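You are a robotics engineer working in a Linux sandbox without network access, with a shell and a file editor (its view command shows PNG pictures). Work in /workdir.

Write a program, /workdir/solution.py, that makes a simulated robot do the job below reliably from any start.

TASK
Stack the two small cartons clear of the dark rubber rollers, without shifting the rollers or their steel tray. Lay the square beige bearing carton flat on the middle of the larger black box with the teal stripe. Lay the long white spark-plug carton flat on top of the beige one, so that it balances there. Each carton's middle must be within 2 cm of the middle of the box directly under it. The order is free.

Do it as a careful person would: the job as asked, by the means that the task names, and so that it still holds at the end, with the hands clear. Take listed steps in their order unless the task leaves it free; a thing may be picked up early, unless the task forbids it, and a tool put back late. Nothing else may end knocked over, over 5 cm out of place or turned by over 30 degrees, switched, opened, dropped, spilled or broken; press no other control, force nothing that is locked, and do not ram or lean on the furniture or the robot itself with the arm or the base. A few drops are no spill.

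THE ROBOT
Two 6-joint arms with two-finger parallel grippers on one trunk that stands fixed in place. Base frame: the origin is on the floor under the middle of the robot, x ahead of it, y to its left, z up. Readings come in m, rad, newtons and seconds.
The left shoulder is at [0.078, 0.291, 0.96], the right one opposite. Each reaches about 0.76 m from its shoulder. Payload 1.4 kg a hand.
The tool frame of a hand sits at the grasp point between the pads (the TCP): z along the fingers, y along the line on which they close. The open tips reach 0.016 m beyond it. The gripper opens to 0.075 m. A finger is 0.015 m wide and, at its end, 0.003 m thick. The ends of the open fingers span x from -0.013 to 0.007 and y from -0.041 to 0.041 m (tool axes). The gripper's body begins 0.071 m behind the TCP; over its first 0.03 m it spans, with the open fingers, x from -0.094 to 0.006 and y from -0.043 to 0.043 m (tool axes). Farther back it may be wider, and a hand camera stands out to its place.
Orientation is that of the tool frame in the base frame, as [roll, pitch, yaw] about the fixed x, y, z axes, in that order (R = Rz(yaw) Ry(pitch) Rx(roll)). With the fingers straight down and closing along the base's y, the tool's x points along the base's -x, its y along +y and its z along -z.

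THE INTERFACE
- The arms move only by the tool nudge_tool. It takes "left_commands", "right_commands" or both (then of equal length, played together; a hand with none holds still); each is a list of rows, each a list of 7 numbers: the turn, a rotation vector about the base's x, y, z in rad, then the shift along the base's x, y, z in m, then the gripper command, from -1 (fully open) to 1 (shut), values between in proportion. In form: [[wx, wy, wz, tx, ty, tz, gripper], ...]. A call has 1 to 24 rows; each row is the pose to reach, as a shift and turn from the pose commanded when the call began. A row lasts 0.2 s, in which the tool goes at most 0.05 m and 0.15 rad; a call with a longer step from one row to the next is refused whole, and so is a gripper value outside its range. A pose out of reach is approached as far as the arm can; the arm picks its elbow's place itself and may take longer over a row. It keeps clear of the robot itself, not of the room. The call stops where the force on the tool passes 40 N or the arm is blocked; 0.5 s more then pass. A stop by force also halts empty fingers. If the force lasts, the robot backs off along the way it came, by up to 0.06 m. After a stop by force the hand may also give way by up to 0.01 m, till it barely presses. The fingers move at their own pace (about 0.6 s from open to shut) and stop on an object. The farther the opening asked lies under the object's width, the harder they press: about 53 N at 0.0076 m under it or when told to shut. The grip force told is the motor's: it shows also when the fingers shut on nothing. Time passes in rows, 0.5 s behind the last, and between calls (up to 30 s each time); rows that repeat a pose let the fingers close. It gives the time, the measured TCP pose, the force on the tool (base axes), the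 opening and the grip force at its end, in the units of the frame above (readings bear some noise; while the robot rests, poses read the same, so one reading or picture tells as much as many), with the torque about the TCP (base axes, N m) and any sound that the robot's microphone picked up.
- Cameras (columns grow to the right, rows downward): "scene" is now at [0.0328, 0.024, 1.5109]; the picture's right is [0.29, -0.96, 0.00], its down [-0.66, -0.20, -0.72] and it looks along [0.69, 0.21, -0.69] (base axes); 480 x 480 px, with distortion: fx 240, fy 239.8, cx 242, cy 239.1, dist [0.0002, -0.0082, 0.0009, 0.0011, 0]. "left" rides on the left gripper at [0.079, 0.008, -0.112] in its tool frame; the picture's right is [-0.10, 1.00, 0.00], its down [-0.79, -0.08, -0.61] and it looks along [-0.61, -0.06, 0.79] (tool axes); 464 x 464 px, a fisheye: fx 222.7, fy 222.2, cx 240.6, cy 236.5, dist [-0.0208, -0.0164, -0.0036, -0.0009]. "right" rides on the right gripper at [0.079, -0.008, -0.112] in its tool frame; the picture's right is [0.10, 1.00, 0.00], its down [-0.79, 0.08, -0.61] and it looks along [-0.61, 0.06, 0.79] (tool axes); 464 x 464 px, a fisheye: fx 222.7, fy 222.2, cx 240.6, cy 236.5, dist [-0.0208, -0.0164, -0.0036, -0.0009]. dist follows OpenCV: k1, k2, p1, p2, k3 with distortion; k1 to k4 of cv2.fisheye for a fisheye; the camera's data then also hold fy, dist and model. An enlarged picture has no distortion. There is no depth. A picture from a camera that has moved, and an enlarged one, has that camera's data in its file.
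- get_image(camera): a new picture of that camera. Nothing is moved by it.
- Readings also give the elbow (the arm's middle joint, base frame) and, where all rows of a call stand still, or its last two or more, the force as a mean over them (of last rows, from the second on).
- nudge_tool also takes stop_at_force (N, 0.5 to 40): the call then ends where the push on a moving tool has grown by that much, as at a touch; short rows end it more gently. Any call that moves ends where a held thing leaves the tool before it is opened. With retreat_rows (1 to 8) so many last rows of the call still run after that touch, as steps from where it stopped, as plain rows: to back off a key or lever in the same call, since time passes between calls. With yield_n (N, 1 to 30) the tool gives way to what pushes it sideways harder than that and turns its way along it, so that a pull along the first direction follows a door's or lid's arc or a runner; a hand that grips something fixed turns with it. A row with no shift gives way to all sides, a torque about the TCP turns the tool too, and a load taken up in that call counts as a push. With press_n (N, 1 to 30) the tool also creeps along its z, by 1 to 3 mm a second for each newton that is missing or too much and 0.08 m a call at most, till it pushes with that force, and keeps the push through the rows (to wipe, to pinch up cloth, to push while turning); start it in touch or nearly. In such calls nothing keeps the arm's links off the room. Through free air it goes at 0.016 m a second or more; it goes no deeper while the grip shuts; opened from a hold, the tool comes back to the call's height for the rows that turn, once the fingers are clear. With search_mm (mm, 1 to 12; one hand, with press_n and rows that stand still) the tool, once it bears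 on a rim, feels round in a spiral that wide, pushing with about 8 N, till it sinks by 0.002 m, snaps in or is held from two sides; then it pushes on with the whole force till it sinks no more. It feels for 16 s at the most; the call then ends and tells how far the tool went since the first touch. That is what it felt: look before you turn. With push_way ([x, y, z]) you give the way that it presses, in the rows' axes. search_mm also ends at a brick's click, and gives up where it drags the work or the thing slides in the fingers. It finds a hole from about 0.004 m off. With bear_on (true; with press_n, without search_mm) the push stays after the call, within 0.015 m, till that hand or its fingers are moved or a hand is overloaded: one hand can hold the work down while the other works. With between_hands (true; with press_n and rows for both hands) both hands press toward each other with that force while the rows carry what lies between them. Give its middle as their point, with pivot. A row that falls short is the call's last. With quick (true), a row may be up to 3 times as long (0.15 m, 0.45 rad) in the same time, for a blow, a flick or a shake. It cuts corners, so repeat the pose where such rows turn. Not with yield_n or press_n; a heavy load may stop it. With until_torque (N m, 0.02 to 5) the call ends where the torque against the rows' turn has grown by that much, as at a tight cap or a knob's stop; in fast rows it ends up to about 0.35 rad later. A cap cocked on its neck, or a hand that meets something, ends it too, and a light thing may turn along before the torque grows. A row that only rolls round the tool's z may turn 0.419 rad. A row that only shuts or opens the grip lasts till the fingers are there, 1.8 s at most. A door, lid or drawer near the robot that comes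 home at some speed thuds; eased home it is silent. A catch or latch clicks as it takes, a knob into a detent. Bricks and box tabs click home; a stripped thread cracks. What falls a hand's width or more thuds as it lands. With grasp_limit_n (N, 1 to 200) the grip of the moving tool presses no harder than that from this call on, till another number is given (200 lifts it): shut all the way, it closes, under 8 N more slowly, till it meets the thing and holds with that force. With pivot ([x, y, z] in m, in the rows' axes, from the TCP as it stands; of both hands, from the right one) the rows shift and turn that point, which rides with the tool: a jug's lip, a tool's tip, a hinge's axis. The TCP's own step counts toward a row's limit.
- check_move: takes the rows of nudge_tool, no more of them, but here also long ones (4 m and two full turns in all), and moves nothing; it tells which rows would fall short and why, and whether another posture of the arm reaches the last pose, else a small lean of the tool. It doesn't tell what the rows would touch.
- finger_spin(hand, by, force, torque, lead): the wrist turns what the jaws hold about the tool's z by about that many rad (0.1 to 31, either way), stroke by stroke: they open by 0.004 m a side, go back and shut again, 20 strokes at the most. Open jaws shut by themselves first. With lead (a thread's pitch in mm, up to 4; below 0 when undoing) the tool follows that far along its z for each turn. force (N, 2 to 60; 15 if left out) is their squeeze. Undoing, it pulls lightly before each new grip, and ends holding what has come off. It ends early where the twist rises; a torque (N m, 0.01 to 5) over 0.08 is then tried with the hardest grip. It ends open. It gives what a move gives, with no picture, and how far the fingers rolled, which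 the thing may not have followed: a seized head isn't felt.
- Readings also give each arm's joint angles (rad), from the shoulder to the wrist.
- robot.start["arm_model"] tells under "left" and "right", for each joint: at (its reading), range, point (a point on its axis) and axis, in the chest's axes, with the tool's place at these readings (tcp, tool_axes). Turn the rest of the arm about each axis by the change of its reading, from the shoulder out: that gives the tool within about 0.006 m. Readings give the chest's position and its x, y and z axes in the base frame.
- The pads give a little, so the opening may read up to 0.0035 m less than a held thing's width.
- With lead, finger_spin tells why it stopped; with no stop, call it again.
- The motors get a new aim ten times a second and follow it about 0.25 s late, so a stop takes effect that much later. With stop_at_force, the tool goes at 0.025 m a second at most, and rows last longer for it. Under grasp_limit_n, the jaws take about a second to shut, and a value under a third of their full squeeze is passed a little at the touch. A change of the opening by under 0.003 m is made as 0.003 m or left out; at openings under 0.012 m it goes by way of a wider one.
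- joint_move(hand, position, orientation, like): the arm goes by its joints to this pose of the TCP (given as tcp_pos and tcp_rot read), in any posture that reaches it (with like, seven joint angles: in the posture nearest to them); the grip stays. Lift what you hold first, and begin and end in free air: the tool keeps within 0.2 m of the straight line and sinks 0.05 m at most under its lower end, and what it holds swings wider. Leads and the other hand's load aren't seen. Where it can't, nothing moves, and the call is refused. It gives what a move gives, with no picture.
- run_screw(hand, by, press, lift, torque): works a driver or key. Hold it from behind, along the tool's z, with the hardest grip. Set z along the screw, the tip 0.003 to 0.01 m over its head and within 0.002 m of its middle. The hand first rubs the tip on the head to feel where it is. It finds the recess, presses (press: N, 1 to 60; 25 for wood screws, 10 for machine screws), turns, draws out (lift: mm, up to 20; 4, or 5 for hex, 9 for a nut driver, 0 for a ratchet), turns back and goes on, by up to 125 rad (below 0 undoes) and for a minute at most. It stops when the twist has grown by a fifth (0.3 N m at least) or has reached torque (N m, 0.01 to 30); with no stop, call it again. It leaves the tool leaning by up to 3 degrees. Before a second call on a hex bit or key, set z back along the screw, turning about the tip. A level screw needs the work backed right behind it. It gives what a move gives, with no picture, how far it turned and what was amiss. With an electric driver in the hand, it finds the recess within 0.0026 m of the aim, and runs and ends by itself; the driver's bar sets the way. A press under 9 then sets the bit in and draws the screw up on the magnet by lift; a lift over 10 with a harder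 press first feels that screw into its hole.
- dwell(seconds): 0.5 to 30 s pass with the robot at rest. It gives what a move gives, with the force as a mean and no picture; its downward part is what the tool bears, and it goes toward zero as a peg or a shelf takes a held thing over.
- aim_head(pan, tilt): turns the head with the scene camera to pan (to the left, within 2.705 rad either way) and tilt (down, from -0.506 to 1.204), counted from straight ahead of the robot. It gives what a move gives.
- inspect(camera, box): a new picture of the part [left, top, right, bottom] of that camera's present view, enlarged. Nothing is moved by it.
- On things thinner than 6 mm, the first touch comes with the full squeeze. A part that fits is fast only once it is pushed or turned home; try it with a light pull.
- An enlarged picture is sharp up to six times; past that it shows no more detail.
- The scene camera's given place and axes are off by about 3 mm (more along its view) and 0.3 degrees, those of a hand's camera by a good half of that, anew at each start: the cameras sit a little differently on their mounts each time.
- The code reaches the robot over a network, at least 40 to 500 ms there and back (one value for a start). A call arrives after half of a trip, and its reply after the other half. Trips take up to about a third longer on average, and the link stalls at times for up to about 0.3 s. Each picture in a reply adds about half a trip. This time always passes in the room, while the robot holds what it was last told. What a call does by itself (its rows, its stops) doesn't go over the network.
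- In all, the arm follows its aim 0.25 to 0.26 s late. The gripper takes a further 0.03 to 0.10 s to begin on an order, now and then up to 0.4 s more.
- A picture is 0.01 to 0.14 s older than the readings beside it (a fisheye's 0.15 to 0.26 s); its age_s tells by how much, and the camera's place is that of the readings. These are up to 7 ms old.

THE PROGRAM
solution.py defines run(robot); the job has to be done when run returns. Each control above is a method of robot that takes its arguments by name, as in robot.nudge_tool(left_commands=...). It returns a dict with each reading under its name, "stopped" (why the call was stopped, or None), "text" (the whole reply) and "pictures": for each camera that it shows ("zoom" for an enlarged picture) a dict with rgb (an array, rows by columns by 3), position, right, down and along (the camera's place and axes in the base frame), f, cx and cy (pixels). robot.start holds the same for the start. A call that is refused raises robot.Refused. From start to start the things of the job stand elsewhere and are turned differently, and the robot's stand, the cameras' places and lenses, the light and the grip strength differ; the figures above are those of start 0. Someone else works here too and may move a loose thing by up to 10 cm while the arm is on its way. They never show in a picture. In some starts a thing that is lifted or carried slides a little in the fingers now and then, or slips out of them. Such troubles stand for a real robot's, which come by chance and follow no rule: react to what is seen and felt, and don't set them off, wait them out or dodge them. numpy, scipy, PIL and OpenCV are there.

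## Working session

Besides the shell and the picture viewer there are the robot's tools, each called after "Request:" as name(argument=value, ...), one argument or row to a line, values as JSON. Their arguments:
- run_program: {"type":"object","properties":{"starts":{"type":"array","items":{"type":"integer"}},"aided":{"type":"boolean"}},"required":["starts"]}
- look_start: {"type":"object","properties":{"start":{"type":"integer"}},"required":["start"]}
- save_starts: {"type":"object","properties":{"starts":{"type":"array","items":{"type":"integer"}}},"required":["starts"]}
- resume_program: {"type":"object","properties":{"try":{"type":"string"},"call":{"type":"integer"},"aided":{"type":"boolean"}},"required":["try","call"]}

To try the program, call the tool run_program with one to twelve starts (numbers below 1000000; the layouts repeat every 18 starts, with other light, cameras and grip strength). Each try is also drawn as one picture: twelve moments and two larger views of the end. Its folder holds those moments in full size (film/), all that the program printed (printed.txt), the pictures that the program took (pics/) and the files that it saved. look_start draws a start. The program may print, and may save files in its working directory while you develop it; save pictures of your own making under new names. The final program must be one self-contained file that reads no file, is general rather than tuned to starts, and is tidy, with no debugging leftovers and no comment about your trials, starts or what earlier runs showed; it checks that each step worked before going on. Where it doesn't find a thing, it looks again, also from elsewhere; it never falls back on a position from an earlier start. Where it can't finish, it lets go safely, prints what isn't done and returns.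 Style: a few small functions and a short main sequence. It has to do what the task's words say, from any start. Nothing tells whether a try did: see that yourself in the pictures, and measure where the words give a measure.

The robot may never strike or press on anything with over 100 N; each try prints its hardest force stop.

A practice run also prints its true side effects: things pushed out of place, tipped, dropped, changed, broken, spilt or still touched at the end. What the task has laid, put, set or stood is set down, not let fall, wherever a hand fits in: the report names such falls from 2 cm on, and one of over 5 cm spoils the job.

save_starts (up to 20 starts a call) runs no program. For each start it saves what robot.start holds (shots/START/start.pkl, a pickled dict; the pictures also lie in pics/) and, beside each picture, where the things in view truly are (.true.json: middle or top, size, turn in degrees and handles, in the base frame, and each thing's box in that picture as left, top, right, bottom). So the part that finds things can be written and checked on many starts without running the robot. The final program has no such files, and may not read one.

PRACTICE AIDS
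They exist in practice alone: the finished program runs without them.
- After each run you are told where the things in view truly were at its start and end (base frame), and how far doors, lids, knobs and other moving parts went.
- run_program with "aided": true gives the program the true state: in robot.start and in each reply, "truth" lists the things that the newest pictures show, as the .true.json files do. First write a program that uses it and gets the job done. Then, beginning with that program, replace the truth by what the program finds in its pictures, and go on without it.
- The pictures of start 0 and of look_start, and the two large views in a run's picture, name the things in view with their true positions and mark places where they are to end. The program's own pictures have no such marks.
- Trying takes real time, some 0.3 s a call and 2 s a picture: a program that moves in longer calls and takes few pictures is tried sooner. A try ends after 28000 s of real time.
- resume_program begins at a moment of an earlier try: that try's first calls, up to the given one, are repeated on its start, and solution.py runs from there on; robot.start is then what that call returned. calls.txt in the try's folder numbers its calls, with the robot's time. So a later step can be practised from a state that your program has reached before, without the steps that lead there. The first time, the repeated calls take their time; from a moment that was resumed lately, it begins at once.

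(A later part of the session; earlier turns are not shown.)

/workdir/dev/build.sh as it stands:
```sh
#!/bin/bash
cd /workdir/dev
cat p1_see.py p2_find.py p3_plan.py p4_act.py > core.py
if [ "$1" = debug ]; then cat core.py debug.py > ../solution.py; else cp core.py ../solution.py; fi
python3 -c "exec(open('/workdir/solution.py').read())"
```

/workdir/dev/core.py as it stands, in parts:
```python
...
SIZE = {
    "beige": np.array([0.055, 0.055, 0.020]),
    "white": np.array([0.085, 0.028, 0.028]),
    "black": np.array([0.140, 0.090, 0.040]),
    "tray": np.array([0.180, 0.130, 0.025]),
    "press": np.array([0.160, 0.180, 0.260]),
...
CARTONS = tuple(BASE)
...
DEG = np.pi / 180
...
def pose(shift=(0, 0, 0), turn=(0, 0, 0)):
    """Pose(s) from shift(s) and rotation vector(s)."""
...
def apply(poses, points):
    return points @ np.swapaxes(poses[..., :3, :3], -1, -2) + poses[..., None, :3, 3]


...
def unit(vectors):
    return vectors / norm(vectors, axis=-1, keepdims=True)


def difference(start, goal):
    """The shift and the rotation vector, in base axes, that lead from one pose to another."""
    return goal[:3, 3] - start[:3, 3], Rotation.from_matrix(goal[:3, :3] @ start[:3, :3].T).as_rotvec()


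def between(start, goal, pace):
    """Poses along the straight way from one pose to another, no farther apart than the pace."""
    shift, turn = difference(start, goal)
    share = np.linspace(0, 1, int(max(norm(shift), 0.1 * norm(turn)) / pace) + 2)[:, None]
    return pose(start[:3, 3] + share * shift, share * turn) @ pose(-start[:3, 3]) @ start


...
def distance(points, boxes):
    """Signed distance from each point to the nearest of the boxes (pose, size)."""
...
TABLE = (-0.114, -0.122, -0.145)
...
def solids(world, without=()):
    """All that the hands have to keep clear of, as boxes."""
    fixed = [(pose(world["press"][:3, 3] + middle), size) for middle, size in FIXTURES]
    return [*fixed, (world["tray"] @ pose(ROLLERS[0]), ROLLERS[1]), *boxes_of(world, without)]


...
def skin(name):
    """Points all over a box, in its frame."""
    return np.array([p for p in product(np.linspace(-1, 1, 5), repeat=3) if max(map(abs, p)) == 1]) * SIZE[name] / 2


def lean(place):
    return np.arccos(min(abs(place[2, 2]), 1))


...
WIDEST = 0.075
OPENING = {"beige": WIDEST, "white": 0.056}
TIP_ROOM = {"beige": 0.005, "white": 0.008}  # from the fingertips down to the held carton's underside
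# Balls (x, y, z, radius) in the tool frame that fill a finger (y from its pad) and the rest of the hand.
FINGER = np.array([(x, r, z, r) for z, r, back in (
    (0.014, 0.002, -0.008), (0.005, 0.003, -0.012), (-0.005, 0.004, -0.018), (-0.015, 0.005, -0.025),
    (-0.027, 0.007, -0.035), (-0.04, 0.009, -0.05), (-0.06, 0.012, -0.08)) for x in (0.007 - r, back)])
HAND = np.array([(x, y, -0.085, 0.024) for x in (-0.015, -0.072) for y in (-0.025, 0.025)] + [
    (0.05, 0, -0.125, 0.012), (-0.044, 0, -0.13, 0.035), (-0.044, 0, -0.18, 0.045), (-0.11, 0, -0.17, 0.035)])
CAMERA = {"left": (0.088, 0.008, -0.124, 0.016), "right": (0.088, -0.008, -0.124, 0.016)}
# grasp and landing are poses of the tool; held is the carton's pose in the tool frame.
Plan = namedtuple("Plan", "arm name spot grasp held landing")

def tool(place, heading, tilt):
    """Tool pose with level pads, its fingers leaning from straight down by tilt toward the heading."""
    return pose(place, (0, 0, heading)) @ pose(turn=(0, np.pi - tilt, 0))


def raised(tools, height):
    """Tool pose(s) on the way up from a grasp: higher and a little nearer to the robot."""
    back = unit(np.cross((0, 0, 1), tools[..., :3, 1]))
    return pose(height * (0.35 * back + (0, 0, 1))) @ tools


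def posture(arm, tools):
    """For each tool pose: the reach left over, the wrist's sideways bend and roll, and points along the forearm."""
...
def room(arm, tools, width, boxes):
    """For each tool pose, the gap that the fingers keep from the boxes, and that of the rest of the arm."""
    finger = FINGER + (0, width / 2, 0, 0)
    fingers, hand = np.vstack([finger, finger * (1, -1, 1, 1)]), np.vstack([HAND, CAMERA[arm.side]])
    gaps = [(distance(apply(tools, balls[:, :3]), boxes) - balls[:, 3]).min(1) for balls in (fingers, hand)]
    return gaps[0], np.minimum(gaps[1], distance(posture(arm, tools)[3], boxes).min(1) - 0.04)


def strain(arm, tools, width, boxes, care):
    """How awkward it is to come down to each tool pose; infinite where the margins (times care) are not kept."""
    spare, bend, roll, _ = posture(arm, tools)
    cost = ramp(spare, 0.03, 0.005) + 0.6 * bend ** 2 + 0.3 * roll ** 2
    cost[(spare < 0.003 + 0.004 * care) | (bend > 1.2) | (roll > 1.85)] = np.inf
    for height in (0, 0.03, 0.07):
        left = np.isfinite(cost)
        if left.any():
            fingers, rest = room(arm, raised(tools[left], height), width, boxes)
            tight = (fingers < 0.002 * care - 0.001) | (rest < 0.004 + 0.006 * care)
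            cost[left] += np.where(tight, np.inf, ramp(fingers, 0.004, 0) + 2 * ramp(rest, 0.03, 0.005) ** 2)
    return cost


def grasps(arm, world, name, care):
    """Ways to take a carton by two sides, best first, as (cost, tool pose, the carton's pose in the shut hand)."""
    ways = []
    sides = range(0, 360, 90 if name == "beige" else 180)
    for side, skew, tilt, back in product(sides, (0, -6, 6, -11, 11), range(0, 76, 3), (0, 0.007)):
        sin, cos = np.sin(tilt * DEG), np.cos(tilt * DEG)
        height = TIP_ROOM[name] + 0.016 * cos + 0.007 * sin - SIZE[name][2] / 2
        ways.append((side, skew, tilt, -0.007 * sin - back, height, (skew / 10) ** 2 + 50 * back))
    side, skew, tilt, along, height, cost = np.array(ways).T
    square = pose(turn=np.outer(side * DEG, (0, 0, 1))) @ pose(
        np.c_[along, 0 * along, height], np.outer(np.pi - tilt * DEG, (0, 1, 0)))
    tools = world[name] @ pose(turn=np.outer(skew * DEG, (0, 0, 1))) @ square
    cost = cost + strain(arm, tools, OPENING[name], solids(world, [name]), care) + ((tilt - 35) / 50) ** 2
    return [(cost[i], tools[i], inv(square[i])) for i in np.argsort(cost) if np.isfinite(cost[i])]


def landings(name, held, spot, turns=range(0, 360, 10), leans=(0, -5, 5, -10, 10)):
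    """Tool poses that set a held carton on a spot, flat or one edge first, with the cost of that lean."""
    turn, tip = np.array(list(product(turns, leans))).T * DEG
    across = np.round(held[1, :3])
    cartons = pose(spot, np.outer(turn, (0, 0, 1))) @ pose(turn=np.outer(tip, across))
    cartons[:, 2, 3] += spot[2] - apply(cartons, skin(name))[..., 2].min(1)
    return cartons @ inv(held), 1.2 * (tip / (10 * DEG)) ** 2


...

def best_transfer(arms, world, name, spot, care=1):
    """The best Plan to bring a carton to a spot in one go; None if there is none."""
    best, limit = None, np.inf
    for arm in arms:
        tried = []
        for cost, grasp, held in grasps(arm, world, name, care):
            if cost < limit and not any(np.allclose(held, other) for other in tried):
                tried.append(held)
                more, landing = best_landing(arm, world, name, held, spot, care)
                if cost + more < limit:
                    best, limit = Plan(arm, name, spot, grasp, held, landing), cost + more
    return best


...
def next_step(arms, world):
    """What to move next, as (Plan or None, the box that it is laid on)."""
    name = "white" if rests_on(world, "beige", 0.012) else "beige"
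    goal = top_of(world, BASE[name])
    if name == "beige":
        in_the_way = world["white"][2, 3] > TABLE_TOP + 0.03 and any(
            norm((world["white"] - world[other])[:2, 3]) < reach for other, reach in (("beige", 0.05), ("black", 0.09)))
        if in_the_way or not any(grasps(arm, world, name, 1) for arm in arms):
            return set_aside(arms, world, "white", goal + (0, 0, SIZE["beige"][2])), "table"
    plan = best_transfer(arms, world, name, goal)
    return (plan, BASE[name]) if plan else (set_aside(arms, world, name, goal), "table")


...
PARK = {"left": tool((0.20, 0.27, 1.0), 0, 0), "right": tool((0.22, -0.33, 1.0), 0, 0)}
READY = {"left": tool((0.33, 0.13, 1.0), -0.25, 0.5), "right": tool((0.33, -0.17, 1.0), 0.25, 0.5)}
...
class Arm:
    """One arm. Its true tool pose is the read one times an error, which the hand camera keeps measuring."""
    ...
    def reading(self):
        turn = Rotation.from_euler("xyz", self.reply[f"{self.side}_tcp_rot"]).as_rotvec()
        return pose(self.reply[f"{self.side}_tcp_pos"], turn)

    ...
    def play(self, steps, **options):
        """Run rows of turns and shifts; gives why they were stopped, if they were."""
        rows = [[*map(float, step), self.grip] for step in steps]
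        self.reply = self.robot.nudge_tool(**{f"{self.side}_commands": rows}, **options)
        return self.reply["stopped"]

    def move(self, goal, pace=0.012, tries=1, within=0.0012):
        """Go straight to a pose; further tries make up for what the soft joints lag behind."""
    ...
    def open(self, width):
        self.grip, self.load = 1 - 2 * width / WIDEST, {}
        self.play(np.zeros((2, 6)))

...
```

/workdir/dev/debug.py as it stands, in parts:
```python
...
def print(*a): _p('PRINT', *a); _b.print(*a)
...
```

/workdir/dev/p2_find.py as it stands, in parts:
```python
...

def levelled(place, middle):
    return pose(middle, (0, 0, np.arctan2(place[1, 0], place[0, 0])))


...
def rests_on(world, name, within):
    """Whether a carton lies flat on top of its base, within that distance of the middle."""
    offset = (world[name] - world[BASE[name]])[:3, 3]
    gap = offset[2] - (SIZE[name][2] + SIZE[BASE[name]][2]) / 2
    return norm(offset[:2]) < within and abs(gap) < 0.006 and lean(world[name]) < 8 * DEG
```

View /tmp/m.png

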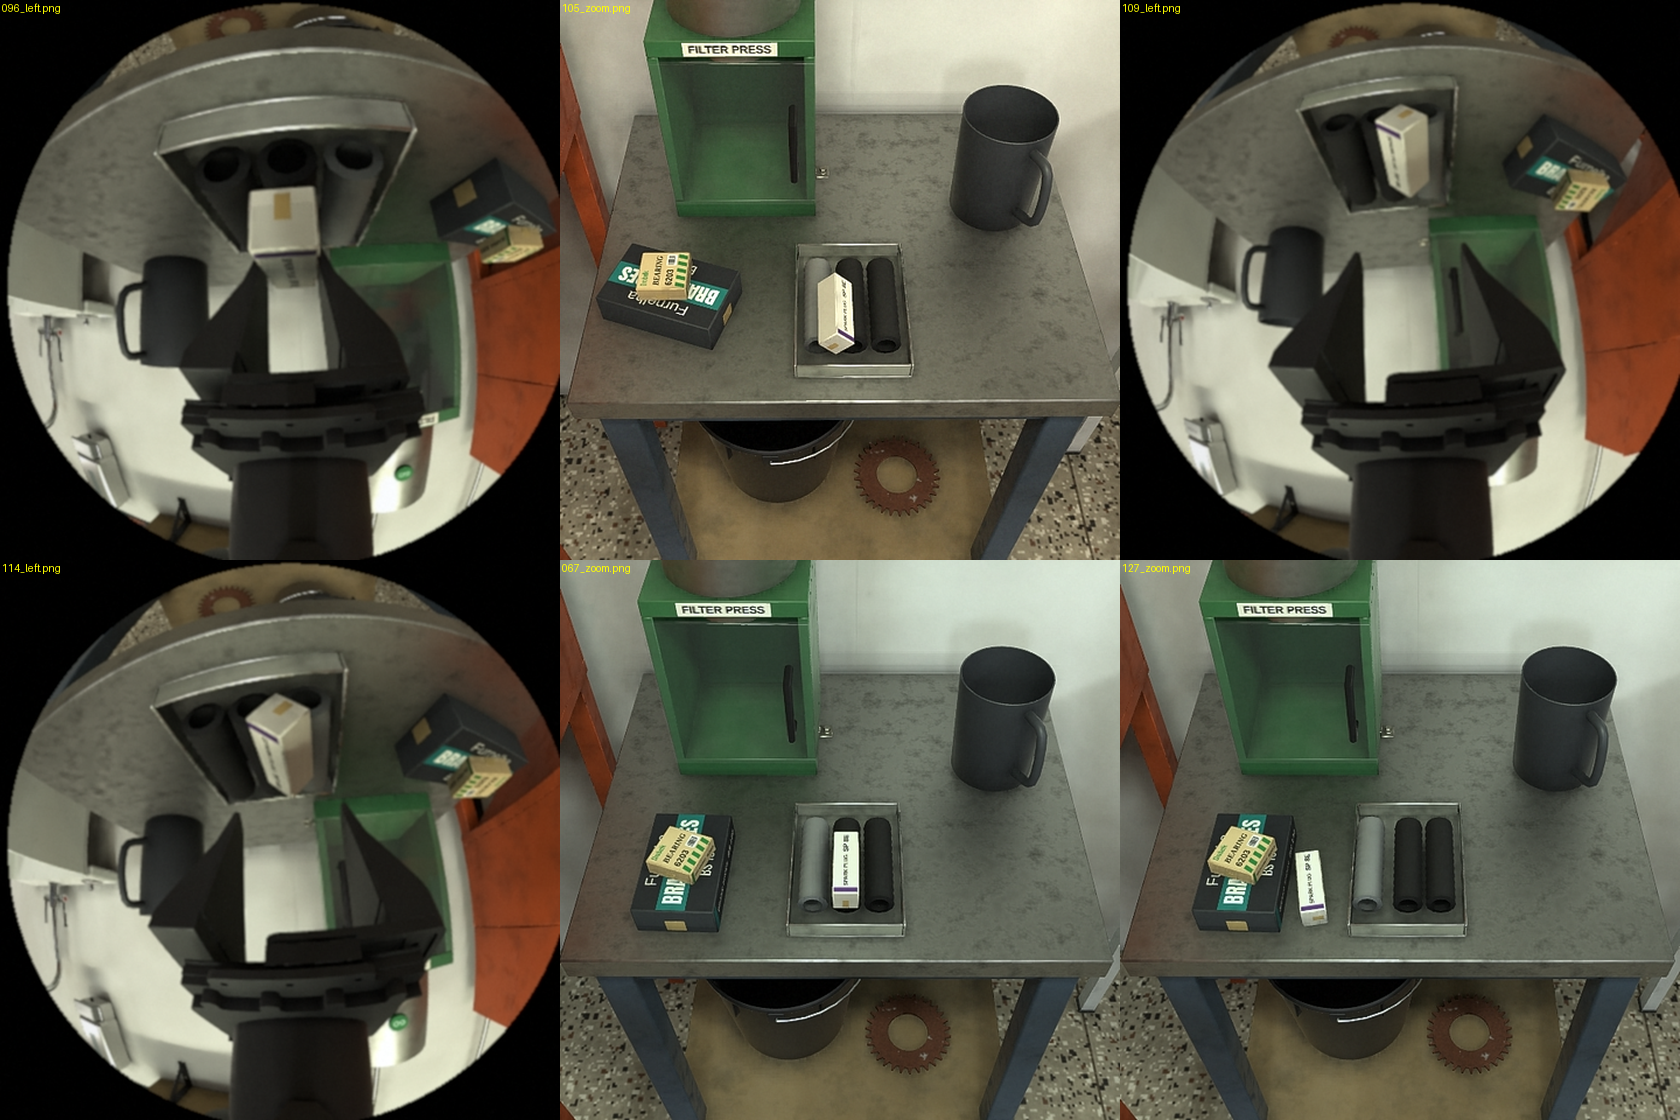

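```bash
cd /workdir/dev; python3 -c "import mujoco" 2>&1 | tail -1; nproc; cat > t_slide.py <<'E'
import pickle,glob,numpy as np
from scipy.spatial.transform import Rotation as R
np.set_printoptions(precision=1,suppress=True,linewidth=200)
import sys
for d in sorted(sum([glob.glob(f'/workdir/runs/{p}_*') for p in sys.argv[1:]],[])):
    LOG,V=pickle.load(open(d+'/log.pkl','rb')); last=None; held=None; out=[]; prev=None
    for e in LOG:
        if e['kind']!='call': continue
        r=e['reply']
        if 'clock' in r: last=r
        if 'grasp_limit_n' in e['args']:
            side=[k for k in e['args'] if 'commands' in k][0].split('_')[0]; held='beari' if r[side+'_width']>.045 else 'spark'; prev=None; out.append([held,0])
        elif e['name']=='nudge_tool' and held and list(e['args'].values())[0][0][6]<.9: held=None
        elif e['name']=='get_image' and held and r.get('truth'):
            t=[t for t in r['truth'] if t['name'][:5]==held]
            if t:
                rel=R.from_euler('xyz',last[side+'_tcp_rot']).inv().apply(np.array(t[0]['centre'])-last[side+'_tcp_pos'])*1000
                if prev is not None: out[-1][1]=max(out[-1][1],round(float(np.linalg.norm(rel-prev)),1))
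                prev=rel
    print(d.split('/')[-1],out)
E
python3 t_slide.py 009 010; python3 - <<'E'
import pickle,numpy as np
np.set_printoptions(precision=1,suppress=True,linewidth=200)
LOG,V=pickle.load(open('/workdir/runs/010_start2002/log.pkl','rb')); last=None
for e in LOG:
    if e['kind']=='call' and 'clock' in e['reply']:
        r=e['reply']
        if e['name']=='nudge_tool' and 55<=e['n']<=77:
            rows=np.array(list(e['args'].values())[0]); 
            print(e['n'],len(rows),'cmd',rows[-1,3:6]*1000,np.degrees(rows[-1,:3]),'got',(np.array(r['left_tcp_pos'])-last['left_tcp_pos'])*1000,'dq',np.degrees(np.array(r['left_joint angles'])-last['left_joint angles']))
        last=r
E
```

```text
2
009_start10 [['beari', 3.1], ['spark', 3.9]]
009_start12 [['beari', 4.7], ['spark', 4.0]]
009_start13 [['beari', 3.4], ['spark', 2.6]]
009_start4 [['beari', 2.0], ['spark', 2.6]]
009_start47 [['beari', 2.3], ['spark', 2.0]]
009_start5 [['beari', 3.7], ['spark', 5.1]]
009_start60 [['beari', 2.8], ['spark', 2.3]]
009_start7 [['beari', 3.3], ['spark', 4.5]]
009_start8 [['beari', 2.7], ['spark', 2.8]]
009_start9 [['beari', 3.7], ['spark', 3.2]]
010_start1001 [['beari', 2.1], ['spark', 2.1]]
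010_start11 [['beari', 2.7], ['spark', 1.6]]
010_start14 [['beari', 3.4], ['spark', 2.8]]
010_start15 [['beari', 3.2], ['spark', 4.3]]
010_start16 [['spark', 2.5], ['beari', 2.5], ['spark', 1.6]]
010_start17 [['beari', 3.4], ['spark', 5.8]]
010_start2002 [['beari', 3.2], ['spark', 0]]
010_start3003 [['beari', 3.4], ['spark', 3.1]]
010_start40004 [['beari', 2.7], ['spark', 3.2]]
010_start50005 [['beari', 2.6], ['spark', 3.4]]
010_start6 [['spark', 3.9], ['beari', 2.6], ['spark', 3.6]]
010_start600006 [['beari', 5.8], ['spark', 0]]
56 5 cmd [ 11.3   0.9 -41.6] [ 0.6 -0.4  0.1] got [ 10.   -3.  -38.6] dq [-0.3  1.1  0.   7.3 -9.3  0.4 -0.6]
57 2 cmd [ 1.3  3.9 -3. ] [0.6 0.4 0.2] got [ 1.2  5.3 -5.9] dq [-0.4  0.6  0.  -0.1  0.6  0.3 -0.1]
58 2 cmd [ 0.1 -1.4  2.9] [-0.4 -0.1 -0.3] got [ 1.  -0.8  0.9] dq [ 0.   0.1  0.  -0.4 -0.1  0.  -0.6]
60 4 cmd [  9.    0.7 -28.3] [-0.5  0.2  0.9] got [  8.1   0.5 -22.9] dq [-0.7  1.7  0.   2.2 -4.2 -0.4  0.3]
61 2 cmd [ 0.9  0.2 -5.4] [0.1 0.2 0.1] got [ 1.   0.1 -5.4] dq [ 0.   0.4  0.   0.6 -0.9  0.   0. ]
63 4 cmd [  9.4  -0.1 -27.4] [-0.   0.9 -0.4] got [  9.6   0.3 -31.4] dq [-1.   4.6  0.  -1.9 -1.8 -1.2 -0.6]
64 2 cmd [-0.2 -0.4  4. ] [-0.1 -0.5 -0.2] got [ 0.4 -0.4  0.2] dq [ 0.   0.   0.   0.  -0.1  0.   0. ]
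65 2 cmd [-0.6 -0.   3.8] [-0.1 -0.4 -0.4] got [-0.3  0.  -3.3] dq [ 0.1 -0.4  0.   1.4 -1.4  0.  -0.4]
67 2 cmd [-2.1 -0.7  8.4] [-0.6 -2.1  0.6] got [-2.7  2.3  5.4] dq [ 0.2 -2.4  0.   4.  -2.6  0.8  0.1]
68 2 cmd [ 0.6 -3.   3. ] [-0.5 -0.9  0.2] got [ 1.3 -2.3  2.7] dq [ 0.1 -0.6  0.   0.9 -1.4  0.3  0. ]
70 2 cmd [-1.2 -2.3 -0. ] [ 0.2 -0.1  0.6] got [-1.6 -3.   3.6] dq [ 0.6  0.   0.  -0.8  0.8  1.1  0.9]
71 2 cmd [ 0.4  0.7 -3.6] [ 0.1  0.5 -0.1] got [0.5 0.2 0.4] dq [-0.1  0.1  0.  -0.2  0.1 -0.3  0. ]
72 2 cmd [-0.1  0.5 -4. ] [ 0.3  0.4 -0.1] got [-0.1 -1.1  1. ] dq [ 0.1  0.2  0.  -0.6  0.4  0.1  0. ]
74 4 cmd [0. 0. 0.] [0. 0. 0.] got [ 0.5  0.6 -1.5] dq [-0.1  0.   0.   0.3 -0.2  0.   0. ]
75 3 cmd [-5.6 -0.1 16. ] [ 0.  0. -0.] got [-4.4  1.6  1.6] dq [ 0.2 -0.4  0.   0.   1.3  0.   0.2]
76 3 cmd [-1.2 -1.7 14.4] [-0.6 -0.8 -0.1] got [-4.6  0.4 11.8] dq [ 0.3 -1.1  0.  -0.9  2.5  0.   0.1]
77 2 cmd [ 3.4 -2.1  2.6] [-0.8 -1.1  0.2] got [ 2.8 -2.4  3.5] dq [ 0.  -0.4  0.   0.4 -1.3  0.   0. ]
```

```bash
python3 -c "import mujoco; print(mujoco.__version__)"; python3 -c "import scipy,cv2,numpy; print(scipy.__version__,cv2.__version__,numpy.__version__)"; free -g | head -2; cd /workdir; ls shots | tr '\n' ' '; python3 - <<'E'
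import json,glob
for s in range(18):
    f=glob.glob(f'/workdir/shots/{s}/pics/*scene.true.json')
    if f:
        T=json.load(open(f[0])); T=T if isinstance(T,list) else T.get('things',T)
        print(s,[(t['name'][:5],t['centre'][:2],t.get('yaw')) for t in T if t['name'][:5] in('brake','steel')])
E
```

```text
3.10.0
1.16.1 4.12.0 2.3.5
               total        used        free      shared  buff/cache   available
Mem:               3           0           3           0           0           3
0 1 10 11 12 13 14 15 16 17 2 3 4 5 6 7 8 9 0 [('brake', [0.585, 0.178], -124.0), ('steel', [0.57, -0.04], 0.0)]
1 [('brake', [0.616, 0.183], -116.0), ('steel', [0.57, 0.01], 0.0)]
2 [('brake', [0.596, 0.163], 75.0), ('steel', [0.57, -0.09], 0.0)]
3 [('brake', [0.583, 0.162], 91.0), ('steel', [0.62, -0.09], 0.0)]
4 [('brake', [0.583, 0.169], 71.0), ('steel', [0.57, -0.04], 0.0)]
5 [('brake', [0.658, 0.155], 85.0), ('steel', [0.57, -0.04], 0.0)]
6 [('brake', [0.626, 0.066], -91.0), ('steel', [0.62, -0.09], 0.0)]
7 [('brake', [0.563, 0.175], -134.0), ('steel', [0.57, -0.04], 0.0)]
8 [('brake', [0.528, 0.124], -15.0), ('steel', [0.57, -0.04], 0.0)]
9 [('brake', [0.636, 0.122], -171.0), ('steel', [0.57, -0.09], 0.0)]
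10 [('brake', [0.582, 0.179], -22.0), ('steel', [0.57, -0.04], 0.0)]
11 [('brake', [0.546, 0.092], 138.0), ('steel', [0.57, -0.09], 0.0)]
12 [('brake', [0.557, 0.194], -2.0), ('steel', [0.57, 0.01], 0.0)]
13 [('brake', [0.652, 0.136], 98.0), ('steel', [0.57, -0.04], 0.0)]
14 [('brake', [0.59, 0.153], -9.0), ('steel', [0.57, -0.04], 0.0)]
15 [('brake', [0.557, 0.135], 51.0), ('steel', [0.57, -0.09], 0.0)]
16 [('brake', [0.624, 0.137], -56.0), ('steel', [0.62, -0.09], 0.0)]
17 [('brake', [0.544, 0.141], 126.0), ('steel', [0.57, -0.04], 0.0)]
```

```bash
cd /workdir/dev; cat > drops.py <<'E'
"""own rough physics: where does a carton come to rest when it falls somewhere along the carry?"""
import mujoco,numpy as np,pickle,json,glob
from core import *
rng=np.random.default_rng(1)
LAY={}
for s in range(18):
    T=json.load(open(glob.glob(f'/workdir/shots/{s}/pics/*scene.true.json')[0])); T=T if isinstance(T,list) else T.get('things',T)
    g={t['name'][:5]:t for t in T}; tr=np.array(g['steel']['centre']); tr[2]=.8125
    press=pose(np.r_[tr[:2]+(.24,.13),.93])
    LAY[s]=dict(press=press,table=pose(press[:3,3]+TABLE),tray=pose(tr),black=pose(g['brake']['centre'],(0,0,g['brake']['yaw']*DEG)),
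      white=pose(np.r_[tr[:2]+(-.033,0),.85]),beige=pose(np.r_[tr[:2]+(.073,.018),.842],(0,20*DEG,0)))
def attr(P):
    q=Rotation.from_matrix(P[:3,:3]).as_quat(); return f'pos="{P[0,3]} {P[1,3]} {P[2,3]}" quat="{q[3]} {q[0]} {q[1]} {q[2]}"'
def box(n,P,m,free=True): return f'<body name="{n}" {attr(P)}>{"<freejoint/>" if free else ""}<geom type="box" size="{" ".join(map(str,SIZE[n]/2))}" mass="{m}"/></body>'
def model(w,mu):
    t=w['tray']
    walls=''.join(f'<geom type="box" pos="{a} {b} {c}" size="{d} {e} {f}" mass=".06"/>' for a,b,c,d,e,f in [(0,0,-.011,.09,.065,.0015),(0,.064,0,.09,.001,.0125),(0,-.064,0,.09,.001,.0125),(.089,0,0,.001,.065,.0125),(-.089,0,0,.001,.065,.0125)])
    rol=''.join(f'<body name="r{i}" pos="{t[0,3]} {t[1,3]+y} .8195"><freejoint/><geom type="cylinder" size=".0165 .06" euler="0 90 0" mass=".06" condim="6" friction="1 .005 .0008"/></body>' for i,y in enumerate((-.037,0,.037)))
    return mujoco.MjModel.from_xml_string(f'<mujoco><option timestep=".001" cone="elliptic"/><default><geom friction="{mu}" solref=".006 1"/></default><worldbody><geom type="plane" size="2 2 1"/>{box("table",w["table"],1,False)}{box("press",w["press"],1,False)}<body name="tray" {attr(t)}><freejoint/>{walls}</body>{rol}{box("black",w["black"],.4)}{box("beige",w["beige"],.08)}{box("white",w["white"],.06)}</worldbody></mujoco>')
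def sample(s,name):
    w=dict(LAY[s]); k=rng.uniform(); b=w['black'][:3,3]; yaw=(rng.uniform(-20,0) if s not in(2,9,11,15,3,6,16) else rng.uniform(15,42))*DEG
    if name=='white': w['beige']=pose(b+(0,0,.03),(0,0,yaw)); end=pose(b+(0,0,.054),(0,0,yaw))
    else: end=pose(b+(0,0,.03),(0,0,yaw))
    path=between(w[name],end,.002); P=path[int(k*(len(path)-1))]
    others=solids(w,[name]); h=.016
    near=path[max(0,int(k*len(path))-12):int(k*len(path))+12]
    while distance(apply(pose((0,0,h))@near,skin(name)),others).min()<.015: h+=.005
    w[name]=pose((-.35*h+rng.normal()*.003,0,h+rng.normal()*.002))@P@pose(turn=rng.normal(size=3)*.03)
    m=model(w,rng.uniform(.5,.9)); d=mujoco.MjData(m); a=m.jnt_dofadr[m.body(name).jntadr[0]]
    d.qvel[a:a+2]=unit((end-LAY[s][name])[:2,3])*rng.choice([0,.05,.06]); d.qvel[a+3:a+6]=rng.normal(size=3)*.7
    mujoco.mj_step(m,d,1500)
    out=dict(w)
    for n in('beige','white','black','tray'):
        Q=np.eye(4); Q[:3,:3]=d.body(n).xmat.reshape(3,3); Q[:3,3]=d.body(n).xpos; out[n]=Q
    return dict(s=s,name=name,k=k,world=out,rollers=[d.body(f'r{i}').xpos[1]-LAY[s]['tray'][1,3] for i in range(3)])
def kind(o):
    P=o['world'][o['name']]; rel=(P-o['world']['tray'])[:3,3]; z=P[2,3]
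    if z<.7: return 'floor'
    if o['name']=='white':
        pitch=np.degrees(np.arcsin(abs(P[2,0]))); roll=np.degrees(np.arctan2(*sorted(abs(P[2,1:3]))))
        st='flat' if max(pitch,roll)<6 else 'rolled' if pitch<10 else 'pitched' if roll<15 else 'both'
    else:
        l=np.degrees(lean(P)); st='flat' if l<6 else 'lean<30' if l<30 else 'lean<60' if l<60 else 'steep'
    where='rollers' if abs(rel[1])<.045 else 'rim' if abs(rel[1])<.068 else 'black' if z>.845 else 'gap'
    return where+' '+st
if __name__=='__main__':
    from collections import Counter
    D=[sample(s,n) for n in('white','beige') for s in range(18) for _ in range(12)]
    pickle.dump(D,open('drops.pkl','wb'))
    for n in('white','beige'): print(n,Counter(kind(o) for o in D if o['name']==n).most_common())
E
time python3 drops.py
```

```text
white [('gap flat', 105), ('black flat', 44), ('rollers rolled', 43), ('gap pitched', 8), ('gap both', 7), ('gap rolled', 5), ('black pitched', 3), ('rim rolled', 1)]
beige [('black flat', 81), ('gap flat', 43), ('gap lean<60', 34), ('gap steep', 21), ('rollers lean<30', 9), ('gap lean<30', 7), ('rollers lean<60', 6), ('rim lean<30', 6), ('rollers flat', 5), ('rim lean<60', 3), ('rim flat', 1)]
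real	0m50.006s
user	0m50.039s
sys	0m0.131s
```

```bash
cd /workdir/dev; cp -r . /tmp/dev_backup_010 2>/dev/null; mkdir -p old/v010; cp p?_*.py old/v010/; cp ../solution.py old/v010/solution_debug.py
python3 - <<'E'
import re
s=open('p3_plan.py').read()
s=s.replace('''TIP_ROOM = {"beige": 0.005, "white": 0.008}  # from the fingertips down to the held carton's underside
''','''TIP_DEPTH = 0.0055  # how far the fingertips reach down past a carton's middle
# Grasps to choose from: the pads' yaw and roll against the carton's sides and the fingers' tilt (degrees),
# the shift along the carton, how much shallower than TIP_DEPTH, and the share of the usual gap on each side.
PLAIN = ((0, -6, 6, -11, 11), (0,), range(0, 76, 3), (0, -0.007), (0,), (1,))
CRAMPED = ((0, -10, 10), range(-45, 46, 15), range(-12, 97, 6), (0, -0.014, 0.014, -0.028, 0.028), (0, 0.006), (0.6, 0.3))
''')
s=s.replace('"arm name spot grasp held landing"','"arm name spot grasp opening held landing"')
s=s.replace('''    """Tool pose(s) on the way up from a grasp: higher and a little nearer to the robot."""
    back = unit(np.cross((0, 0, 1), tools[..., :3, 1]))
    return pose(height * (0.35 * back + (0, 0, 1))) @ tools
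''','''    """Tool pose(s) on the way up from a grasp, along the pads: higher and a little nearer to the robot."""
    back = unit(np.cross((0, 0, 1), tools[..., :3, 1]))
    return pose(height * (0.35 * back + np.cross(tools[..., :3, 1], back))) @ tools
''')
s=s.replace('''    finger = FINGER + (0, width / 2, 0, 0)
    fingers, hand = np.vstack([finger, finger * (1, -1, 1, 1)]), np.vstack([HAND, CAMERA[arm.side]])
    gaps = [(distance(apply(tools, balls[:, :3]), boxes) - balls[:, 3]).min(1) for balls in (fingers, hand)]
''','''    finger = FINGER + np.outer(width, (0, 0.5, 0, 0))[:, None]
    fingers, hand = np.hstack([finger, finger * (1, -1, 1, 1)]), np.vstack([HAND, CAMERA[arm.side]])
    gaps = [(distance(apply(tools, balls[..., :3]), boxes) - balls[..., 3]).min(1) for balls in (fingers, hand)]
''')
s=s.replace("room(arm, raised(tools[left], height), width, boxes)","room(arm, raised(tools[left], height), (width + np.zeros(len(tools)))[left], boxes)")
a=s.index('def grasps'); b=s.index('def landings')
s=s[:a]+'''def grasps(arm, world, name, care, choices):
    """Ways to take a carton by two sides, best first, as (cost, tool pose, opening, the carton's pose when held)."""
    half, sides = SIZE[name] / 2, range(0, 360, 90 if name == "beige" else 180)
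    side, yaw, roll, tilt, along, shallow, share = np.array(list(product(sides, *choices))).T
    sin, cos = np.sin(tilt * DEG), np.cos(tilt * DEG)
    square = pose(np.c_[along - 0.007 * sin, 0 * sin, 0.016 * cos + 0.007 * sin + shallow - TIP_DEPTH],
                  np.outer(np.pi - tilt * DEG, (0, 1, 0)))
    sides = pose(turn=np.outer(side * DEG, (0, 0, 1)))
    tools = world[name] @ sides @ pose(turn=np.c_[roll, 0 * yaw, yaw] * DEG) @ square
    across = 2 * (half[1] * np.cos(roll * DEG) + half[2] * abs(np.sin(roll * DEG)))
    opening = np.minimum(across + share * (OPENING[name] - 2 * half[1]), WIDEST)
    cost = (yaw / 10) ** 2 + abs(roll) / 20 + ((tilt - 35) / 50) ** 2 + 50 * abs(along) + 120 * shallow + 3 * (1 - share)
    unsafe = (abs(along) > half[0] - 0.012) | (abs(roll) > 15) & ((shallow > 0) | (half[1] > half[2]))
    cost[unsafe] = np.inf
    cost[~unsafe] += strain(arm, tools[~unsafe], opening[~unsafe], solids(world, [name]), care)
    held = inv(sides @ square)
    return [(cost[i], tools[i], opening[i], held[i]) for i in np.argsort(cost) if np.isfinite(cost[i])]


'''+s[b:]
s=s.replace('''def best_transfer(arms, world, name, spot, care=1):''','''def best_transfer(arms, world, name, spot, care=1, choices=PLAIN):''')
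s=s.replace('''for cost, grasp, held in grasps(arm, world, name, care):
            if cost < limit and not any(np.allclose(held, other) for other in tried):''','''for cost, grasp, opening, held in grasps(arm, world, name, care, choices):
            if cost < limit and len(tried) < 60 and not any(np.allclose(held, other) for other in tried):''')
s=s.replace("Plan(arm, name, spot, grasp, held, landing)","Plan(arm, name, spot, grasp, opening, held, landing)")
s=s.replace("any(grasps(arm, world, name, 1) for","any(grasps(arm, world, name, 1, PLAIN) for")
open('p3_plan.py','w').write(s)
s=open('p2_find.py').read()
s=s.replace('''def levelled(''','''def upright(name, place):
    """Of the poses in which a box looks the same, the one whose top faces up the most."""
    cube = pose(turn=Rotation.create_group("O").as_rotvec())
    alike = place @ cube[norm(abs(SIZE[name] @ cube[:, :3, :3]) - SIZE[name], axis=1) < 1e-6]
    return alike[alike[:, 2, 2].argmax()]


def levelled(''')
open('p2_find.py','w').write(s)
E
./build.sh debug
cat > t_drop.py <<'E'
import pickle,sys,time
from core import *
from drops import kind
from collections import Counter,defaultdict
class A:
    def __init__(s,side): s.side,s.error=side,np.eye(4)
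arms=[A('left'),A('right')]
D=[o for o in pickle.load(open('drops.pkl','rb')) if o['name']==sys.argv[1]][::int(sys.argv[2])]
res=defaultdict(Counter); out=[]
for o in D:
    w=dict(o['world']); n=o['name']
    for c in CARTONS: w[c]=upright(c,w[c])
    t=time.time()
    if rests_on(w,n,.012): r='done'
    elif any(grasps(a,w,n,1,PLAIN) for a in arms): r='plain'
    elif any(grasps(a,w,n,1,CRAMPED) for a in arms): r='cramped'
    elif any(grasps(a,w,n,.4,CRAMPED) for a in arms): r='cramped.4'
    else: r='none'
    res[kind(o)][r]+=1; out.append((o,r))
for k,v in res.items(): print(k,dict(v))
pickle.dump(out,open(f'res_{sys.argv[1]}.pkl','wb'))
E
(time python3 t_drop.py white 2) 2>&1 | grep -v '^$\|user\|sys' > /tmp/w.txt & (time python3 t_drop.py beige 2) 2>&1 | grep -v '^$\|user\|sys'; wait; cat /tmp/w.txt
```

```text
rollers lean<30 {'plain': 5}
gap flat {'plain': 13, 'cramped': 14}
rollers lean<60 {'plain': 1, 'cramped': 2}
black flat {'plain': 30, 'done': 4}
rim lean<60 {'cramped': 1}
gap steep {'cramped': 2, 'none': 8, 'cramped.4': 1}
gap lean<60 {'cramped': 13, 'plain': 4, 'none': 1}
rim lean<30 {'cramped': 1, 'plain': 2}
rollers flat {'plain': 3}
gap lean<30 {'cramped': 3}
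real	0m11.545s
gap flat {'plain': 20, 'cramped': 27, 'none': 1}
black flat {'plain': 15, 'cramped': 5, 'done': 6}
rollers rolled {'cramped': 19, 'plain': 1, 'cramped.4': 1}
gap both {'cramped': 3, 'plain': 1}
gap rolled {'cramped': 2, 'plain': 1}
rim rolled {'cramped': 1}
black pitched {'plain': 2}
gap pitched {'plain': 2, 'cramped': 1}
real	0m14.373s
```

```bash
cd /workdir/dev; cat core.py > ../solution.py; cat >> ../solution.py <<'E'

def run(robot):
    np.set_printoptions(precision=1, suppress=True, linewidth=200)
    rng=np.random.default_rng(3); out=[]
    for side,sg in (("left",1),("right",-1)):
        arm=Arm(robot,side); arm.move(READY[side],.035)
        for k in range(10):
            goal=tool((rng.uniform(.5,.6),sg*rng.uniform(-.02,.1),.93),-sg*rng.uniform(0,.4),rng.uniform(35,55)*DEG)
            if posture(arm,goal[None])[0][0]<.005: continue
            for bump in (0,.008,.016):
                arm.move(raised(goal,.055),.03); arm.move(raised(goal,.025),tries=2); arm.move(goal)
                errs=[]
                for t in range(5):
                    s,w=difference(arm.reading(),goal); errs.append(np.r_[s*1000,np.degrees(norm(w))])
                    if t==4: break
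                    up=np.r_[0,0,0,difference(goal,raised(goal,bump))[0]]; c=np.r_[w,s]
                    arm.play([c,c] if not bump else [c+up,c+up,c+up/2,c,c])
                out.append((side,bump,np.array(errs)))
        arm.move(READY[side],.035); arm.move(PARK[side],.035)
    import pickle; pickle.dump(out,open('servo.pkl','wb'))
E
```

```text
(no output)
```

Request:
run_program(
  starts=[2002,3],
  aided=true,
)

```text
start 2002: the program ran to its end; ended at 764 s after 486 calls; force stops 0; side effects: none; picture: runs/011_start2002/film.png
truly, at the start (base frame, m): bearing box middle [0.643, -0.022, 0.842], turned 0.0 degrees; brake shoe box middle [0.583, 0.169, 0.82], turned 71.0 degrees; spark plug box middle [0.537, -0.04, 0.85], turned 0.0 degrees; blast air valve middle [0.338, 0.43, 0.935], turned to -0.0 degrees (shut 0.0, open 90.0); handlebar grip middle [0.57, -0.003, 0.819], turned 0.0 degrees; handlebar grip middle [0.57, -0.04, 0.819], turned 0.0 degrees; steel parts tray middle [0.57, -0.04, 0.812], turned 0.0 degrees; handlebar grip middle [0.57, -0.077, 0.819], turned 0.0 degrees
truly, at the end (base frame, m): bearing box middle [0.643, -0.022, 0.842], turned 0.0 degrees; brake shoe box middle [0.583, 0.169, 0.82], turned 71.0 degrees; spark plug box middle [0.537, -0.04, 0.85], turned 0.0 degrees; blast air valve middle [0.338, 0.43, 0.935], turned to -0.0 degrees (shut 0.0, open 90.0)
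truly, parts that move: blast air valve turns from 0 (shut) to 90 (open) degrees: -0 at the start, -0 to -0 on the way, -0 at the end; filter press door turns from 0 (shut) to 110 (open) degrees: 0 at the start, 0 to 0 on the way, 0 at the end; filter press key slides from 0 (shut) to 4 (open) mm: -0 at the start, -0 to -0 on the way, -0 at the end; filter press ram slides from 0 (shut) to 155 (open) mm: 0 at the start, 0 to 0 on the way, 0 at the end

start 3: the program ran to its end; ended at 707 s after 486 calls; force stops 0; side effects: none; picture: runs/011_start3/film.png
truly, at the start (base frame, m): bearing box middle [0.693, -0.072, 0.842], turned 0.0 degrees; brake shoe box middle [0.583, 0.162, 0.82], turned 91.0 degrees; spark plug box middle [0.587, -0.09, 0.85], turned 0.0 degrees; blast air valve middle [0.388, 0.38, 0.935], turned to -0.0 degrees (shut 0.0, open 90.0); handlebar grip middle [0.62, -0.127, 0.819], turned 0.0 degrees; handlebar grip middle [0.62, -0.09, 0.819], turned 0.0 degrees; steel parts tray middle [0.62, -0.09, 0.812], turned 0.0 degrees; handlebar grip middle [0.62, -0.053, 0.819], turned 0.0 degrees
truly, at the end (base frame, m): bearing box middle [0.693, -0.072, 0.842], turned 0.0 degrees; brake shoe box middle [0.583, 0.162, 0.82], turned 91.0 degrees; spark plug box middle [0.587, -0.09, 0.85], turned 0.0 degrees; blast air valve middle [0.388, 0.38, 0.935], turned to -0.0 degrees (shut 0.0, open 90.0)
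truly, parts that move: blast air valve turns from 0 (shut) to 90 (open) degrees: -0 at the start, -0 to -0 on the way, -0 at the end; filter press door turns from 0 (shut) to 110 (open) degrees: 0 at the start, 0 to 0 on the way, 0 at the end; filter press key slides from 0 (shut) to 4 (open) mm: -0 at the start, -0 to -0 on the way, -0 at the end; filter press ram slides from 0 (shut) to 155 (open) mm: 0 at the start, 0 to 0 on the way, 0 at the end
```

```bash
cd /workdir/dev; python3 - <<'E'
import pickle,glob,numpy as np
np.set_printoptions(precision=1,suppress=True,linewidth=200)
O=sum([pickle.load(open(f,'rb')) for f in glob.glob('/workdir/runs/011_*/servo.pkl')],[])
for b in (0,.008,.016):
    E=np.array([e for s,bb,e in O if bb==b])
    print('bump',b,len(E))
    for t in range(5): print('  try',t,'rms',np.sqrt((E[:,t]**2).mean(0)),'max',abs(E[:,t]).max(0),'share<2mm %.2f'%(np.linalg.norm(E[:,t,:3],axis=1)<2).mean())
E
```

```text
bump 0 40
  try 0 rms [1.2 1.4 3.2 0.5] max [ 3.5  2.7 10.   1.2] share<2mm 0.35
  try 1 rms [0.8 0.7 2.9 0.4] max [2.  1.9 7.2 1.1] share<2mm 0.47
  try 2 rms [0.8 0.5 3.1 0.3] max [2.5 1.5 6.8 0.8] share<2mm 0.38
  try 3 rms [0.7 0.6 3.2 0.4] max [ 1.9  2.3 10.8  1.1] share<2mm 0.45
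  try 4 rms [0.7 0.6 2.4 0.3] max [1.7 1.6 5.  0.7] share<2mm 0.47
bump 0.008 40
  try 0 rms [0.9 1.4 4.5 0.5] max [ 1.8  3.1 18.9  1.8] share<2mm 0.40
  try 1 rms [1.1 0.7 2.3 0.5] max [3.1 1.6 4.6 1. ] share<2mm 0.55
  try 2 rms [1.1 1.  3.  0.5] max [2.8 2.2 6.6 1. ] share<2mm 0.33
  try 3 rms [1.3 0.8 2.7 0.5] max [3.1 2.  9.1 1. ] share<2mm 0.45
  try 4 rms [1.3 0.8 2.2 0.4] max [3.2 2.3 5.8 1. ] share<2mm 0.50
bump 0.016 40
  try 0 rms [0.8 1.3 2.8 0.5] max [2.  2.2 9.4 1.1] share<2mm 0.40
  try 1 rms [1.1 0.9 1.9 0.5] max [2.2 2.1 5.9 1.1] share<2mm 0.70
  try 2 rms [1.  0.6 1.5 0.3] max [2.9 1.3 3.9 0.7] share<2mm 0.70
  try 3 rms [1.  0.6 1.7 0.4] max [2.2 1.2 5.4 0.7] share<2mm 0.65
  try 4 rms [1.1 0.8 2.3 0.4] max [3.7 1.8 6.4 1.1] share<2mm 0.60
```

```bash
cd /workdir/dev; python3 - <<'E'
import pickle,glob,numpy as np
np.set_printoptions(precision=1,suppress=True,linewidth=200)
O=sum([pickle.load(open(f,'rb')) for f in glob.glob('/workdir/runs/011_*/servo.pkl')],[])
for b in (0,.008,.016):
    E=np.array([e for s,bb,e in O if bb==b])
    z=E[:,:,2]; x,y=z[:,1:-1].ravel(),z[:,2:].ravel()
    print('bump',b,'mean z',z.mean(0),'lag1 slope',np.polyfit(x,y,1),'any<2mm by try',[(np.linalg.norm(E[:,:t+1,:3],axis=2)<2).any(1).mean() for t in range(5)])
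    if b!=.008: print(' | '.join(str(r) for r in z[::3]))
E
```

```text
bump 0 mean z [-0.8  2.2  2.4  2.5  2. ] lag1 slope [0.3 1.5] any<2mm by try [np.float64(0.35), np.float64(0.6), np.float64(0.7), np.float64(0.775), np.float64(0.825)]
[-1.7  1.5  1.6  1.5  1.4] | [ 5.4  2.8  1.2  0.5 -0.7] | [0.1 5.5 5.7 5.4 1.3] | [-3.8  1.7  3.1  1.8  1.8] | [-6.   3.3  3.4  3.4  5. ] | [-1.7 -2.6 -0.4 -0.4  0.8] | [1.5 2.3 2.9 3.  3.8] | [-0.3  7.2  5.9  2.2  2. ] | [0.2 1.3 1.5 1.7 2.1] | [-2.3  1.4  1.4  1.3  0.9] | [1.8 6.3 3.8 3.4 2.3] | [-4.1  1.   6.8  1.1  1. ] | [ 1.7  1.5 -3.2  2.3  1. ] | [2.8 3.5 3.7 4.4 2.5]
bump 0.008 mean z [-1.9  1.6  2.2  1.7  0.7] lag1 slope [-0.   1.6] any<2mm by try [np.float64(0.4), np.float64(0.7), np.float64(0.75), np.float64(0.85), np.float64(0.875)]
bump 0.016 mean z [-1.5 -0.1  0.3  0.   0.3] lag1 slope [-0.1  0.2] any<2mm by try [np.float64(0.4), np.float64(0.8), np.float64(0.875), np.float64(0.95), np.float64(0.95)]
[-3.2 -0.8  0.4  0.4 -0.8] | [ 0.5 -0.2 -1.8  1.5 -1.9] | [ 1.3  1.1 -0.2 -0.2 -0.5] | [-0.2  1.1  0.6  0.5 -1.9] | [-7.3 -5.   1.1  0.1  3.2] | [-0.6 -0.8  0.  -0.8  2.5] | [-0.1 -2.8  3.   1.6 -2.1] | [-0.8 -1.9  1.5  4.4 -0.3] | [-1.2 -0.8  1.2 -0.5  0.1] | [-0.9 -1.1  1.6 -1.8  1.6] | [ 1.1  1.8 -0.3 -1.9 -1.4] | [-2.1 -2.1 -1.7  0.   1.4] | [-5.2  0.5  0.1  0.1  6.4] | [-1.5  0.8 -0.1  1.4 -2.6]
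```

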